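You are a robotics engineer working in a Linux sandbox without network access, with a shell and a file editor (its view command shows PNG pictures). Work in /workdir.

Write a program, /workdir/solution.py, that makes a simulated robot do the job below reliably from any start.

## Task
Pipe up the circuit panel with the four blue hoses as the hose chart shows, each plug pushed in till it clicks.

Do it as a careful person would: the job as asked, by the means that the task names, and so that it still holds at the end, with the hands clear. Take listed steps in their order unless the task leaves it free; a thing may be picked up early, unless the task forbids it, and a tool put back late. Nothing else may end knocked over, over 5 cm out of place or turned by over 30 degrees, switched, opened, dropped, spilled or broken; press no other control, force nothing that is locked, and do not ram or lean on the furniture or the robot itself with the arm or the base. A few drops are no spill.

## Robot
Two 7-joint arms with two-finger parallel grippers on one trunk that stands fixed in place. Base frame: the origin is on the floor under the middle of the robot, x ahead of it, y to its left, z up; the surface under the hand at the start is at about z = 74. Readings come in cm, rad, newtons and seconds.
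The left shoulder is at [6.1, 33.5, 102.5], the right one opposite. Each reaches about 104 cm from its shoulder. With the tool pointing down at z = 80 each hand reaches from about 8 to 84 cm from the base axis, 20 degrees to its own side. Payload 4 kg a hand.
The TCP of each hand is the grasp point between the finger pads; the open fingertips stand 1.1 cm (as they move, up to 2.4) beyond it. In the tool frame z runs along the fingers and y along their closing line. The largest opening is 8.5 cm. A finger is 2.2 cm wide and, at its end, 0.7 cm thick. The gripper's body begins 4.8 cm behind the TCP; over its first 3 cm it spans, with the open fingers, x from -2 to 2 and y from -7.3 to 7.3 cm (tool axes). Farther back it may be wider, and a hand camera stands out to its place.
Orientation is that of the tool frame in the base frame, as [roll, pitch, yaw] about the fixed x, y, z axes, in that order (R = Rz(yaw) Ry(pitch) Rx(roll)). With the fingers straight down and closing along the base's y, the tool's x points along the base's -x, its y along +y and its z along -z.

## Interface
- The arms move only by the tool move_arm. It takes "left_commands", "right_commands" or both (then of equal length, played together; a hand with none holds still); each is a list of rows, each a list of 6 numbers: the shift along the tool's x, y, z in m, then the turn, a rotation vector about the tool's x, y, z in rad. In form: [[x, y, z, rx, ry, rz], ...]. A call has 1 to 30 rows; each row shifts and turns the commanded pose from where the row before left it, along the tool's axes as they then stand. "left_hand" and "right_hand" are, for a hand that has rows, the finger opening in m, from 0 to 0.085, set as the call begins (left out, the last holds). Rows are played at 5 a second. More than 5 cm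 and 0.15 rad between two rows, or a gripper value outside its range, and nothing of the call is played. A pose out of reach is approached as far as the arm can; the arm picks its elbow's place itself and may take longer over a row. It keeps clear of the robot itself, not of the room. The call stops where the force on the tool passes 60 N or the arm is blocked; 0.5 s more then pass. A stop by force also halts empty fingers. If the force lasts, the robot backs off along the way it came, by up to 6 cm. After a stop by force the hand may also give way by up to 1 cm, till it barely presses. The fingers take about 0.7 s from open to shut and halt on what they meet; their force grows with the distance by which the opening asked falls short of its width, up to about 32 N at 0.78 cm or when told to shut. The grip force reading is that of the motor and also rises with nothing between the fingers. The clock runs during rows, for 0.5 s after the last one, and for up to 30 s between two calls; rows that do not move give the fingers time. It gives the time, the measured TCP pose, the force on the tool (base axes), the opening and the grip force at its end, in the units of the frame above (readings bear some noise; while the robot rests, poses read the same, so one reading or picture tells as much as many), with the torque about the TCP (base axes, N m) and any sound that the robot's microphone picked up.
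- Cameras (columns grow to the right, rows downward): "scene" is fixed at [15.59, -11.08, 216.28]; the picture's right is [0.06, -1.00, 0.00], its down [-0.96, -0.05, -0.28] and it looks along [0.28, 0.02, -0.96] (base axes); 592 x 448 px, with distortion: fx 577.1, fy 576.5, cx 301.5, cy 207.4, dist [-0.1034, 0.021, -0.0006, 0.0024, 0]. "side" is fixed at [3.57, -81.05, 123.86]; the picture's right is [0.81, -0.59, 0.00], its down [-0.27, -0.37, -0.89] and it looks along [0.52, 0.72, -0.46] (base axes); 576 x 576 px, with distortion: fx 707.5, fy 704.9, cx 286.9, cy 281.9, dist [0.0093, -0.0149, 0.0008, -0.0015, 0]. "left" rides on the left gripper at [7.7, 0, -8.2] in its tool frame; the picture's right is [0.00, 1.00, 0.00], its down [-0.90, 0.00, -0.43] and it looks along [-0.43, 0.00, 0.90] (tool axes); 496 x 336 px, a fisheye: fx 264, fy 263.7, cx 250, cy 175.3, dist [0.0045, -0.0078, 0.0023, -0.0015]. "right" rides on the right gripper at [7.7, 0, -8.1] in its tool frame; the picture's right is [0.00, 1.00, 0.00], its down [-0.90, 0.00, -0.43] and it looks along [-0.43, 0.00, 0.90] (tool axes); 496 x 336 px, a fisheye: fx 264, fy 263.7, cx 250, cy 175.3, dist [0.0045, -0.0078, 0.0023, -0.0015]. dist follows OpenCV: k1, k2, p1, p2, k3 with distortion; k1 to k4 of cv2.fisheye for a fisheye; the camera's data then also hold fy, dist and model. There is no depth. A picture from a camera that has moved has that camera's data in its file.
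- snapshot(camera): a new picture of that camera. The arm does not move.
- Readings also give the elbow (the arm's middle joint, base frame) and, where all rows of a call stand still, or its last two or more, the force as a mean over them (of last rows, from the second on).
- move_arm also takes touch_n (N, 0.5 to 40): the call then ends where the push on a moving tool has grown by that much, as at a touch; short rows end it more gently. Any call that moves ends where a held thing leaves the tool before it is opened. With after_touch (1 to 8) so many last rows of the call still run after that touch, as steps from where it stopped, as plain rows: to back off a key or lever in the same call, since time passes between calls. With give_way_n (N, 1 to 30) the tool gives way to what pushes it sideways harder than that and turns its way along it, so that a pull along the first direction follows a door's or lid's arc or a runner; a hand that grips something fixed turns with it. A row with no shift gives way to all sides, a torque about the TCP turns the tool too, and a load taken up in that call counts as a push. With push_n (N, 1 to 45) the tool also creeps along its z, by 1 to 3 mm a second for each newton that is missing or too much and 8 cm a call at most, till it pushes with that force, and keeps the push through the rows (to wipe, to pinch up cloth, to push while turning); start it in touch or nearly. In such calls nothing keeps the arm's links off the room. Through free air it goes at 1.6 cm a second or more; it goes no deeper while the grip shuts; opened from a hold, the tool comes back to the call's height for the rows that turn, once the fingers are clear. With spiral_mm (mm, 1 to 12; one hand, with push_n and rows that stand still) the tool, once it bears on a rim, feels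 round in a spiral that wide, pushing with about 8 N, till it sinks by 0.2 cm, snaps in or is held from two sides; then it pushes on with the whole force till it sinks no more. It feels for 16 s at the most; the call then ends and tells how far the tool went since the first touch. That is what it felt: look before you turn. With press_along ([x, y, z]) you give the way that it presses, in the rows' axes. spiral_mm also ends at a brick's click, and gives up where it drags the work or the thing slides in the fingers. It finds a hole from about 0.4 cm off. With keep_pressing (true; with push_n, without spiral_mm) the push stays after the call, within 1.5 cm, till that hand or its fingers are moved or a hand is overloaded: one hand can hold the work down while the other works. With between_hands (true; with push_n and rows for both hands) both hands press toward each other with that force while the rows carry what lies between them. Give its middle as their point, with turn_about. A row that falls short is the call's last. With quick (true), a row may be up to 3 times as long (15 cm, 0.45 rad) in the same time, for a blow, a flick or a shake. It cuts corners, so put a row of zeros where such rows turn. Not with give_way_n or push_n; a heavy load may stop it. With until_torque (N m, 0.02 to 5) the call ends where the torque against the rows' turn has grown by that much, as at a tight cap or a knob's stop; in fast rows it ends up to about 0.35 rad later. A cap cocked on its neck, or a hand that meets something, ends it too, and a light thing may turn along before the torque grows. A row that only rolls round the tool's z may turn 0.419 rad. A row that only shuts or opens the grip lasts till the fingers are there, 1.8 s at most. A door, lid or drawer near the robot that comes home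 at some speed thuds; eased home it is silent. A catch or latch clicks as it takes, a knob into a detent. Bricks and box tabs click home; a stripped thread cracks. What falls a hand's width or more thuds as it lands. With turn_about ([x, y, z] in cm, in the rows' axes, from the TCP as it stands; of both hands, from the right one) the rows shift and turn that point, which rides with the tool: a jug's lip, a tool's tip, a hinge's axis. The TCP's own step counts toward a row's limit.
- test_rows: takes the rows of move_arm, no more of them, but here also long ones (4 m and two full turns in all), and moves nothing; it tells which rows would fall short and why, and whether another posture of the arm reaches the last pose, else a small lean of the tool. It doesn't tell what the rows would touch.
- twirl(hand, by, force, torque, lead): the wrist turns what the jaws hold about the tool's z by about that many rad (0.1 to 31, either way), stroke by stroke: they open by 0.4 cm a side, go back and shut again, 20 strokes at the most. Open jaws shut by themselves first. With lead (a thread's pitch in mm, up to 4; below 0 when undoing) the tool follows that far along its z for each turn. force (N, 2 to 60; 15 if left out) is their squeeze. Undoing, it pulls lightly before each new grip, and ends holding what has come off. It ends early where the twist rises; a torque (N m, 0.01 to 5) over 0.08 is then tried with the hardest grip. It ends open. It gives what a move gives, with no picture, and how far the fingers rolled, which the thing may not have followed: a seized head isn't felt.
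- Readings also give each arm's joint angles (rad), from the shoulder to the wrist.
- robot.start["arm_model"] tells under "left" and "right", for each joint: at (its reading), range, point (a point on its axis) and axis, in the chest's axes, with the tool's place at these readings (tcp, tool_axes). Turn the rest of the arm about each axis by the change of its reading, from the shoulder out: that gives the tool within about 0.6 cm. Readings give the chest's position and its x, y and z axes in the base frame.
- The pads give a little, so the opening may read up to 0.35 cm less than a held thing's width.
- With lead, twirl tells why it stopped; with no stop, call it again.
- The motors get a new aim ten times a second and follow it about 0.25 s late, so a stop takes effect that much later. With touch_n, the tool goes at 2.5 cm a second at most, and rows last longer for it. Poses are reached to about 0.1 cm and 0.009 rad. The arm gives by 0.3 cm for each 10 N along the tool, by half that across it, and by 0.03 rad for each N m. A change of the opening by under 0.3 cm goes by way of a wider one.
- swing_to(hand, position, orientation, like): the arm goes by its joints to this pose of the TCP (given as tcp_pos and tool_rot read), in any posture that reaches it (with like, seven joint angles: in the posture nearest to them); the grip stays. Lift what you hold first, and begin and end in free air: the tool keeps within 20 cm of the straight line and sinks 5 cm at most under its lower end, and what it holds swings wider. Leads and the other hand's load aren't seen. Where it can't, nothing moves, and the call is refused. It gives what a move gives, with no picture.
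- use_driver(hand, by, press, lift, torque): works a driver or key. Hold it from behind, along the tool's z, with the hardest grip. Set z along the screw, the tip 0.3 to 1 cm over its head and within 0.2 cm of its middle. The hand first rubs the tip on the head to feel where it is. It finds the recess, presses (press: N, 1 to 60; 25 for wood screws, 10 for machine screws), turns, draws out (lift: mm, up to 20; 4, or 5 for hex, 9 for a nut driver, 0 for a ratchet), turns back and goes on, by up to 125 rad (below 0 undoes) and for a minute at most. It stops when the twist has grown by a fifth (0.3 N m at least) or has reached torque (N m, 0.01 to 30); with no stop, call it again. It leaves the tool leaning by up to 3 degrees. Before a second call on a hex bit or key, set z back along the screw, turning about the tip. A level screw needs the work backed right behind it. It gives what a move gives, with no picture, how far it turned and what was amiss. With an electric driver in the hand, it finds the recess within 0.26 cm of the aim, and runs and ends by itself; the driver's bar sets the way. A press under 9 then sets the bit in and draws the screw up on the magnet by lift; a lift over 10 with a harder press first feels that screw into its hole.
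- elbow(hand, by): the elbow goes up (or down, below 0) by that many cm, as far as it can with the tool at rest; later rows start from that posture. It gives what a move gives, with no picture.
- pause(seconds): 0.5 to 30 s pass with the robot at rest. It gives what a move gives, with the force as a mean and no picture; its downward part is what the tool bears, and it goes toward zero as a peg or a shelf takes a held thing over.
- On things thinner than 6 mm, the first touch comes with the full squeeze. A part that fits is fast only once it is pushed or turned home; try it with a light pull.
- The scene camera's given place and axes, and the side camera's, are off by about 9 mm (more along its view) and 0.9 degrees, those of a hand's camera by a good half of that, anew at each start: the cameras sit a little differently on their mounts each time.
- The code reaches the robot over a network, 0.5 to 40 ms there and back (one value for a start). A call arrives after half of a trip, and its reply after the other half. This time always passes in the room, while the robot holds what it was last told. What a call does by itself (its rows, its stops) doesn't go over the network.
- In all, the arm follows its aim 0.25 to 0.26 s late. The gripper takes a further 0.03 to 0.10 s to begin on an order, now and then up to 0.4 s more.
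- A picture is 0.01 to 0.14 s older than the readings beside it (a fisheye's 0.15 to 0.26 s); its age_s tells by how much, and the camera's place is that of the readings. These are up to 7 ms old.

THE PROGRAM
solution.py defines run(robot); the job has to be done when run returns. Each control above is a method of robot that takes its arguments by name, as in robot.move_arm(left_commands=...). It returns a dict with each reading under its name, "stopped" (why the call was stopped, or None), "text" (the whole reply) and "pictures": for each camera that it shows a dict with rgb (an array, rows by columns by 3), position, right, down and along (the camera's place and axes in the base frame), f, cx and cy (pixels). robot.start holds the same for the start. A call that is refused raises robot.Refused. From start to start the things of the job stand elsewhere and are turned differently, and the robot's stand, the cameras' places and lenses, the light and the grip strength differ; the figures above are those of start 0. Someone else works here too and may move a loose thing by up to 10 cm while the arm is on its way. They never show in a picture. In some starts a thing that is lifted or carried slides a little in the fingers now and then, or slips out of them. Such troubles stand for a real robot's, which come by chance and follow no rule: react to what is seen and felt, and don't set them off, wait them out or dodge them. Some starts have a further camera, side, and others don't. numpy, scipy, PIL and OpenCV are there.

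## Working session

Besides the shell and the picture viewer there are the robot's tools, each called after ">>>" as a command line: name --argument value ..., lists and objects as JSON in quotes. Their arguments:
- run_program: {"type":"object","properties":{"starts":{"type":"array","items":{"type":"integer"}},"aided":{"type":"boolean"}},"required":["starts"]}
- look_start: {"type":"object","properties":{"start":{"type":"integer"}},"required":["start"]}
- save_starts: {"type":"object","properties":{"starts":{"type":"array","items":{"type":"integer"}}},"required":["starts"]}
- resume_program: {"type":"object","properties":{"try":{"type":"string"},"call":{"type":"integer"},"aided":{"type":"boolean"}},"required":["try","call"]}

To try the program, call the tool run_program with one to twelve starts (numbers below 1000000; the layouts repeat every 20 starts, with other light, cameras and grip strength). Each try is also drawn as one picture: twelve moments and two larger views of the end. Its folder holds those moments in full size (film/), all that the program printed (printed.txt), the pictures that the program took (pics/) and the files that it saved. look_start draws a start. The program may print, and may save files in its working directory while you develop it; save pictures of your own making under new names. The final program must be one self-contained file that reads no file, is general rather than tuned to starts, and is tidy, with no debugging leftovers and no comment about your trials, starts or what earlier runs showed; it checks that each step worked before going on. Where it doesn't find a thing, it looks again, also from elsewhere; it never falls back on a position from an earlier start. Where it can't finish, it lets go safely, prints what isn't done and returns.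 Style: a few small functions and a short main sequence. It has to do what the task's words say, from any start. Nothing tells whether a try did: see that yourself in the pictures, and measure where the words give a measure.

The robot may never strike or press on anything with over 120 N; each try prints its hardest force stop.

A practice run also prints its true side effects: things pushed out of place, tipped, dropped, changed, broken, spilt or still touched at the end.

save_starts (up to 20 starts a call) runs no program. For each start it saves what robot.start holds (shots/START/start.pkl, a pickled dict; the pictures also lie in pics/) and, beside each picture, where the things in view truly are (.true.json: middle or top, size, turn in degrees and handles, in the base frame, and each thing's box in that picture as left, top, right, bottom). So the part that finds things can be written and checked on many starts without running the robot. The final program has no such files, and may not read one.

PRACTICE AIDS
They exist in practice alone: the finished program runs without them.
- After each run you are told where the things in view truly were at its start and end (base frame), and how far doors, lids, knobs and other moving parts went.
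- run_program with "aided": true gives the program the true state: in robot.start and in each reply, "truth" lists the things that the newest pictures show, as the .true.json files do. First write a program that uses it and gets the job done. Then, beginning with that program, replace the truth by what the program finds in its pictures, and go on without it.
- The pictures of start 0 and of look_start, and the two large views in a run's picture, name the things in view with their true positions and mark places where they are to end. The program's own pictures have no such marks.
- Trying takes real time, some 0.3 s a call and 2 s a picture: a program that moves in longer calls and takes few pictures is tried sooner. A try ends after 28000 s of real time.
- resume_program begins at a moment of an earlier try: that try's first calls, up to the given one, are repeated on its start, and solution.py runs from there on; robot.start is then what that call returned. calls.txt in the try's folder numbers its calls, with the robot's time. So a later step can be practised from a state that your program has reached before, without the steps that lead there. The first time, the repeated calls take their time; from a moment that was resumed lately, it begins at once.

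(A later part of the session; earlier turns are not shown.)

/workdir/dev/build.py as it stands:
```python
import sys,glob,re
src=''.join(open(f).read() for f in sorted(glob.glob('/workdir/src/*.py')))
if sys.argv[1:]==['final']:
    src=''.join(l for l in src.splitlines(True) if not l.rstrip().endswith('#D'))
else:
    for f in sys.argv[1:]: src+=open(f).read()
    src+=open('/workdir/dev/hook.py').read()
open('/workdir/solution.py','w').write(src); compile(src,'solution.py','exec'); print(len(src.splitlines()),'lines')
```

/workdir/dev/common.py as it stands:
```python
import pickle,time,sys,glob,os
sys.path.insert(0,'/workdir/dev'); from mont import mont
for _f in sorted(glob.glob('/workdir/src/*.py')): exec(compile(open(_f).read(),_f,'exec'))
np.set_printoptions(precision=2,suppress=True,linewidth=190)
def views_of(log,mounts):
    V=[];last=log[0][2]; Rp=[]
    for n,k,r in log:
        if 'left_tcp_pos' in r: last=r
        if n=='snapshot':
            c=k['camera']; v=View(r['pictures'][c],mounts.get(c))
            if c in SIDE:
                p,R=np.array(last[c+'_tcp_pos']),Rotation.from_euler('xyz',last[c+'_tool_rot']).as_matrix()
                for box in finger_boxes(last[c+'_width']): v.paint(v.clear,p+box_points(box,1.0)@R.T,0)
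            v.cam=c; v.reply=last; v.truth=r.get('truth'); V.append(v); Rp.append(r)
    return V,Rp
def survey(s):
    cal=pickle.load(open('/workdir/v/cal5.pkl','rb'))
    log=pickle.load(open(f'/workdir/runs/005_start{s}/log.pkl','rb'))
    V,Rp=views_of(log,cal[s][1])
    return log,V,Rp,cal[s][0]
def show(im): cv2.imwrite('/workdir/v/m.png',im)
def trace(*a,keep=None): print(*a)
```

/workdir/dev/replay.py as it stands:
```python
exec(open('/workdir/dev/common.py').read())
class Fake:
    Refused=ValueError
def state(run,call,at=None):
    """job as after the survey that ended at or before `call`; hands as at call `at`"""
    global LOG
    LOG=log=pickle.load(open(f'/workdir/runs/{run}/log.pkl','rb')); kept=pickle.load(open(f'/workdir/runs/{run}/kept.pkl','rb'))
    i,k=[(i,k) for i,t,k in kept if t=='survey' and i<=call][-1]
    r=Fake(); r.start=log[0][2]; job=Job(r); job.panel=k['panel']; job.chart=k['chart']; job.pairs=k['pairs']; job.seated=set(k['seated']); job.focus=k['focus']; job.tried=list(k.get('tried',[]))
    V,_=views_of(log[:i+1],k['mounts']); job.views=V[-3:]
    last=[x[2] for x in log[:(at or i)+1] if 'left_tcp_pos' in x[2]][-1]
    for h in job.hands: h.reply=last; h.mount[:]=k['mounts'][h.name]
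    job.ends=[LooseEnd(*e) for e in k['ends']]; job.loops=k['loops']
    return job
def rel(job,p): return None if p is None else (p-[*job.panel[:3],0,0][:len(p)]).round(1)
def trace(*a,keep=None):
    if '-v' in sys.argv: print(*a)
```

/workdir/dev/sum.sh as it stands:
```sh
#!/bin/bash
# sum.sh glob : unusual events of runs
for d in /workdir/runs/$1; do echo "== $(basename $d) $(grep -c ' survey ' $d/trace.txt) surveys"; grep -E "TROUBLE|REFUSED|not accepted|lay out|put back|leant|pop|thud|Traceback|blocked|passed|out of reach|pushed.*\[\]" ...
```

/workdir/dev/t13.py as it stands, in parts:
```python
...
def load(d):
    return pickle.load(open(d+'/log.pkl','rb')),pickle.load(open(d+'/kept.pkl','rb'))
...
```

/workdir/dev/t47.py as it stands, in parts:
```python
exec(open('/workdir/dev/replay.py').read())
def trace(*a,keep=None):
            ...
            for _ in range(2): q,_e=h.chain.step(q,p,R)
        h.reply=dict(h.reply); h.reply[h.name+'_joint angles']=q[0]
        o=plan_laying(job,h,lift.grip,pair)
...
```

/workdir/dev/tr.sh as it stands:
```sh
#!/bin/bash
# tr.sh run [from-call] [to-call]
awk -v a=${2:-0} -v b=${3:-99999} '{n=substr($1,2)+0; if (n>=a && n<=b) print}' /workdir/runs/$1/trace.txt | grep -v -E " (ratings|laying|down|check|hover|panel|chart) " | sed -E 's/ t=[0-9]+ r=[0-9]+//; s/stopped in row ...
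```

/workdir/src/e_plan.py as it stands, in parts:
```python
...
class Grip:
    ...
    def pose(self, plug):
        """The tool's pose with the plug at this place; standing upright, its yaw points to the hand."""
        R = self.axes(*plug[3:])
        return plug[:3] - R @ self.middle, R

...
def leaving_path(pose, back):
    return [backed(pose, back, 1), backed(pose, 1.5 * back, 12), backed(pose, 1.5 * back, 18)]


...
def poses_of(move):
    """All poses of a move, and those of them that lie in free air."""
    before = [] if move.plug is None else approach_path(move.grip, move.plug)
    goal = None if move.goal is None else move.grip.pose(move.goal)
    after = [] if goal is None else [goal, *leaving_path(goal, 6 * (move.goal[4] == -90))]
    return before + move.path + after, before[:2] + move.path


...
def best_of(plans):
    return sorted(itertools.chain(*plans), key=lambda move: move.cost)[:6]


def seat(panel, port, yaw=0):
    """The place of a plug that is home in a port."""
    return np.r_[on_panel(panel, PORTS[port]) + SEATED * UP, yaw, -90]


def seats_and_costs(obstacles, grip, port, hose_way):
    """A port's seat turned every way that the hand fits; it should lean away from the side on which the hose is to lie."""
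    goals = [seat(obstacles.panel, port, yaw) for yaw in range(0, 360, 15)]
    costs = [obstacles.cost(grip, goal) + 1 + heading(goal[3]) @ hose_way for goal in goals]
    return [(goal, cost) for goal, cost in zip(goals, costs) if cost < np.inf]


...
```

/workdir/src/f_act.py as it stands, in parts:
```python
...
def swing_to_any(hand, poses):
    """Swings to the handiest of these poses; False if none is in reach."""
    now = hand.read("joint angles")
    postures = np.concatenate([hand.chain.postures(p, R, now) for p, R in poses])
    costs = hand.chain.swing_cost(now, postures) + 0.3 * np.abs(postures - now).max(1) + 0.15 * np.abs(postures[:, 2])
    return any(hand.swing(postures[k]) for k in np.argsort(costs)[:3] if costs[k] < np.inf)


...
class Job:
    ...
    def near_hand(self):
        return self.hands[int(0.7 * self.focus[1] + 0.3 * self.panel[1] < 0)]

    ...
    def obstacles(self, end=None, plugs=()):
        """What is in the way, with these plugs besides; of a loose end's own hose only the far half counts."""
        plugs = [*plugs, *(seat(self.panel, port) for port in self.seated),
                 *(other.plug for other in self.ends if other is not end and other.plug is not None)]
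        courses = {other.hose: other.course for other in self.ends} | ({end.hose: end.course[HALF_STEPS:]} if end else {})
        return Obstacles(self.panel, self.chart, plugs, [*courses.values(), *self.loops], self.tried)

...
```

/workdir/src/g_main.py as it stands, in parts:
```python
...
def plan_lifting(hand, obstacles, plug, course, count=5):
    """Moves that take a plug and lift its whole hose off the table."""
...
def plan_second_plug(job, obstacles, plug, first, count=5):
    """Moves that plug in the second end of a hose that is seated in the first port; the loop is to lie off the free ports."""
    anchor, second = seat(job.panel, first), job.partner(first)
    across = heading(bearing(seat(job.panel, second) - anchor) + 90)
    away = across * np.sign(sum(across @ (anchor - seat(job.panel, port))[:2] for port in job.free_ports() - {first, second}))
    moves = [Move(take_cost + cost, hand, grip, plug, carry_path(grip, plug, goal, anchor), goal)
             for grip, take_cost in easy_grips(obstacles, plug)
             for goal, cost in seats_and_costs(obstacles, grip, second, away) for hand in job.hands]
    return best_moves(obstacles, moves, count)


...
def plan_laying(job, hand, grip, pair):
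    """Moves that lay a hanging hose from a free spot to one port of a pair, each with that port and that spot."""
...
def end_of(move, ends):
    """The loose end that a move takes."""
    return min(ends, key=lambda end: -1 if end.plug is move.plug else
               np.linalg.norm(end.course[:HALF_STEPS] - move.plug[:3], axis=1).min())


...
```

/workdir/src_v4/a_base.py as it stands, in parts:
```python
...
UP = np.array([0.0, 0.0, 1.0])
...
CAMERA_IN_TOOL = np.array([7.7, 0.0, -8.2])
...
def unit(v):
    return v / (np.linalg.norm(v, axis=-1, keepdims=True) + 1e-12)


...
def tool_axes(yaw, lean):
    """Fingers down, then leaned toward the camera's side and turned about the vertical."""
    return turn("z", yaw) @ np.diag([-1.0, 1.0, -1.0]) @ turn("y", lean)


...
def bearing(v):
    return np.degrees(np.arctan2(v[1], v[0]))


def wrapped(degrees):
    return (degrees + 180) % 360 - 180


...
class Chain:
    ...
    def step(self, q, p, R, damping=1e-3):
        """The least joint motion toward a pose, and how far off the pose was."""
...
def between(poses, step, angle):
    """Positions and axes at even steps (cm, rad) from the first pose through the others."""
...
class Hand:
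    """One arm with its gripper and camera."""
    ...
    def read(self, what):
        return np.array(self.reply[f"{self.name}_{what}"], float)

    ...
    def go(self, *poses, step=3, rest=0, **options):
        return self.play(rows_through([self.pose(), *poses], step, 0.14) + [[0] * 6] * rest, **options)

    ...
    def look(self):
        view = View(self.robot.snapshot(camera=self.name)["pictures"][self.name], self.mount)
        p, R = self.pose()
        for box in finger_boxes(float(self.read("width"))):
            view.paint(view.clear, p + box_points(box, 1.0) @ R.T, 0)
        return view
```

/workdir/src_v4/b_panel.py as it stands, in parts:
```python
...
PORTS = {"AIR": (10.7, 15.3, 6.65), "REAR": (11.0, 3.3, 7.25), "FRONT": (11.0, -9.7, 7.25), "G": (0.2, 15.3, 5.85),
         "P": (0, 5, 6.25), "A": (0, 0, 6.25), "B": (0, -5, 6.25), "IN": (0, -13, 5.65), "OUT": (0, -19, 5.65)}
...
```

```bash
cd /workdir && dev/sum.sh '012*' | head -70; W=200 dev/tr.sh 012_start56 200 300
```

```text
== 012_start40 11 surveys
#40 TROUBLE the plug was lost or caught on the way
#101 lay out right 6.75 [ 6.66 -29.76 0.55 -150.67 0 ] [ 13.94 -34.94 0.65 224 0 ] False
== 012_start41 11 surveys
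#161 lay out left 10.3 [15.52 32.07 0.65 73.45 0 ] [-11.94 -8.95 0.65 248 0 ] True
#183 lay out left 3.22 [-10.9 -8.8 0.65 222.25 0 ] [-9.85 23.4 0.65 96 0 ] True
== 012_start47 11 surveys
#60 lay out right 1.94 [ -0.15 -42.35 0.65 332.14 0 ] [ 0.98 -38.98 0.65 272 0 ] True
#79 lay out right 2.02 [ 1.9 -39.76 0.65 322 0 ] [ 4.58 -38.6 0.65 280 0 ] True
== 012_start48 10 surveys
#191 > move_arm the held thing left the tool
#191 TROUBLE the plug was lost or caught on the way
== 012_start49 9 surveys
== 012_start51 11 surveys
#60 lay out right 7.54 [ 11.68 -27.62 0.55 -30.66 0 ] [ 0.88 -29.36 0.65 232 0 ] False
#229 lay out left 1.24 [ 1.05 39.37 0.65 112.75 0 ] [11.52 41.35 0.65 88 0 ] True
== 012_start53 10 surveys
#161 lay out left 6.12 [ 9.48 31.35 0.73 113.73 0 ] [ 11.84 27.28 0.65 128 0 ] False
== 012_start56 26 surveys
#40 TROUBLE the plug was lost or caught on the way
#243 > move_arm ['heard: pop, pop']
== 012_start57 9 surveys
== 012_start79 10 surveys
#41 swing_to REFUSED it found no way there; nothing moved
#43 swing_to REFUSED it found no way there; nothing moved
#43 not accepted right [-1.89 0.27 -1.73 1.16 -0.1 1.89 1.19]
#164 lay out left 4.26 [ 13.32 26.73 0.55 117.77 0 ] [ 2.02 25.51 0.65 152 0 ] False
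#200 survey left 6 [0,39,182,0]0 [1,34,182,0]0
#202 lift 5.89 [ 0.46 39. 0.65 182.04 0. ] 38
#207 width 1.29 1.4
#208 width 1.29 32.2
#211 lay AIR [ 3.98 42.43 0.65 104. 0. ] 4.14 240.0 top 240 [ 0.9 0.03 0.76 1.15 0.35 1.81 -1.07]
#215 held 0.13 0.54 0.91 1.29
#218 pushed [-0.17 -0.23 -0.28] ['heard: snap'] 6.3
#227 survey left 7 [1,41,127,0]AIR
#229 second left 1.06 60.0 38 [0.08 0.35 0.09 1.67 0.19 1.29 0.86]
#234 width 1.25 0.1
#235 width 1.21 39.4
#238 held 0.17 4.86 0.86 1.21
#241 pushed [0.07 0.11 0. ] ['heard: snap'] 3.7
#243 > move_arm ['heard: pop,pop']
#251 survey right 6
#259 survey left 6
#267 survey right 6
#274 survey right 6
#282 survey left 6
#290 survey right 6
#297 survey right 6
```

View /workdir/runs/012_start56/film.png

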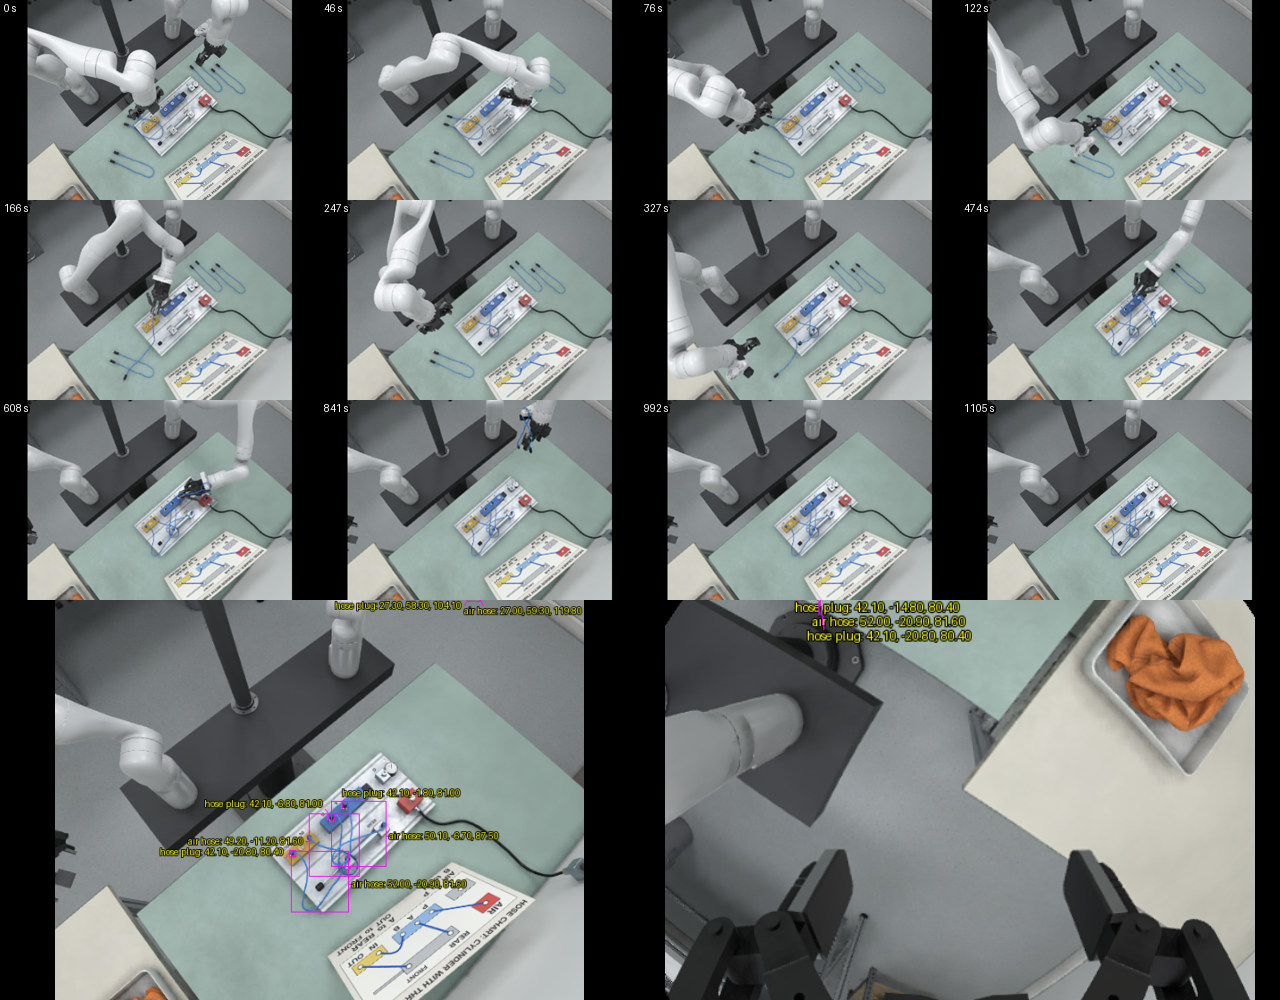

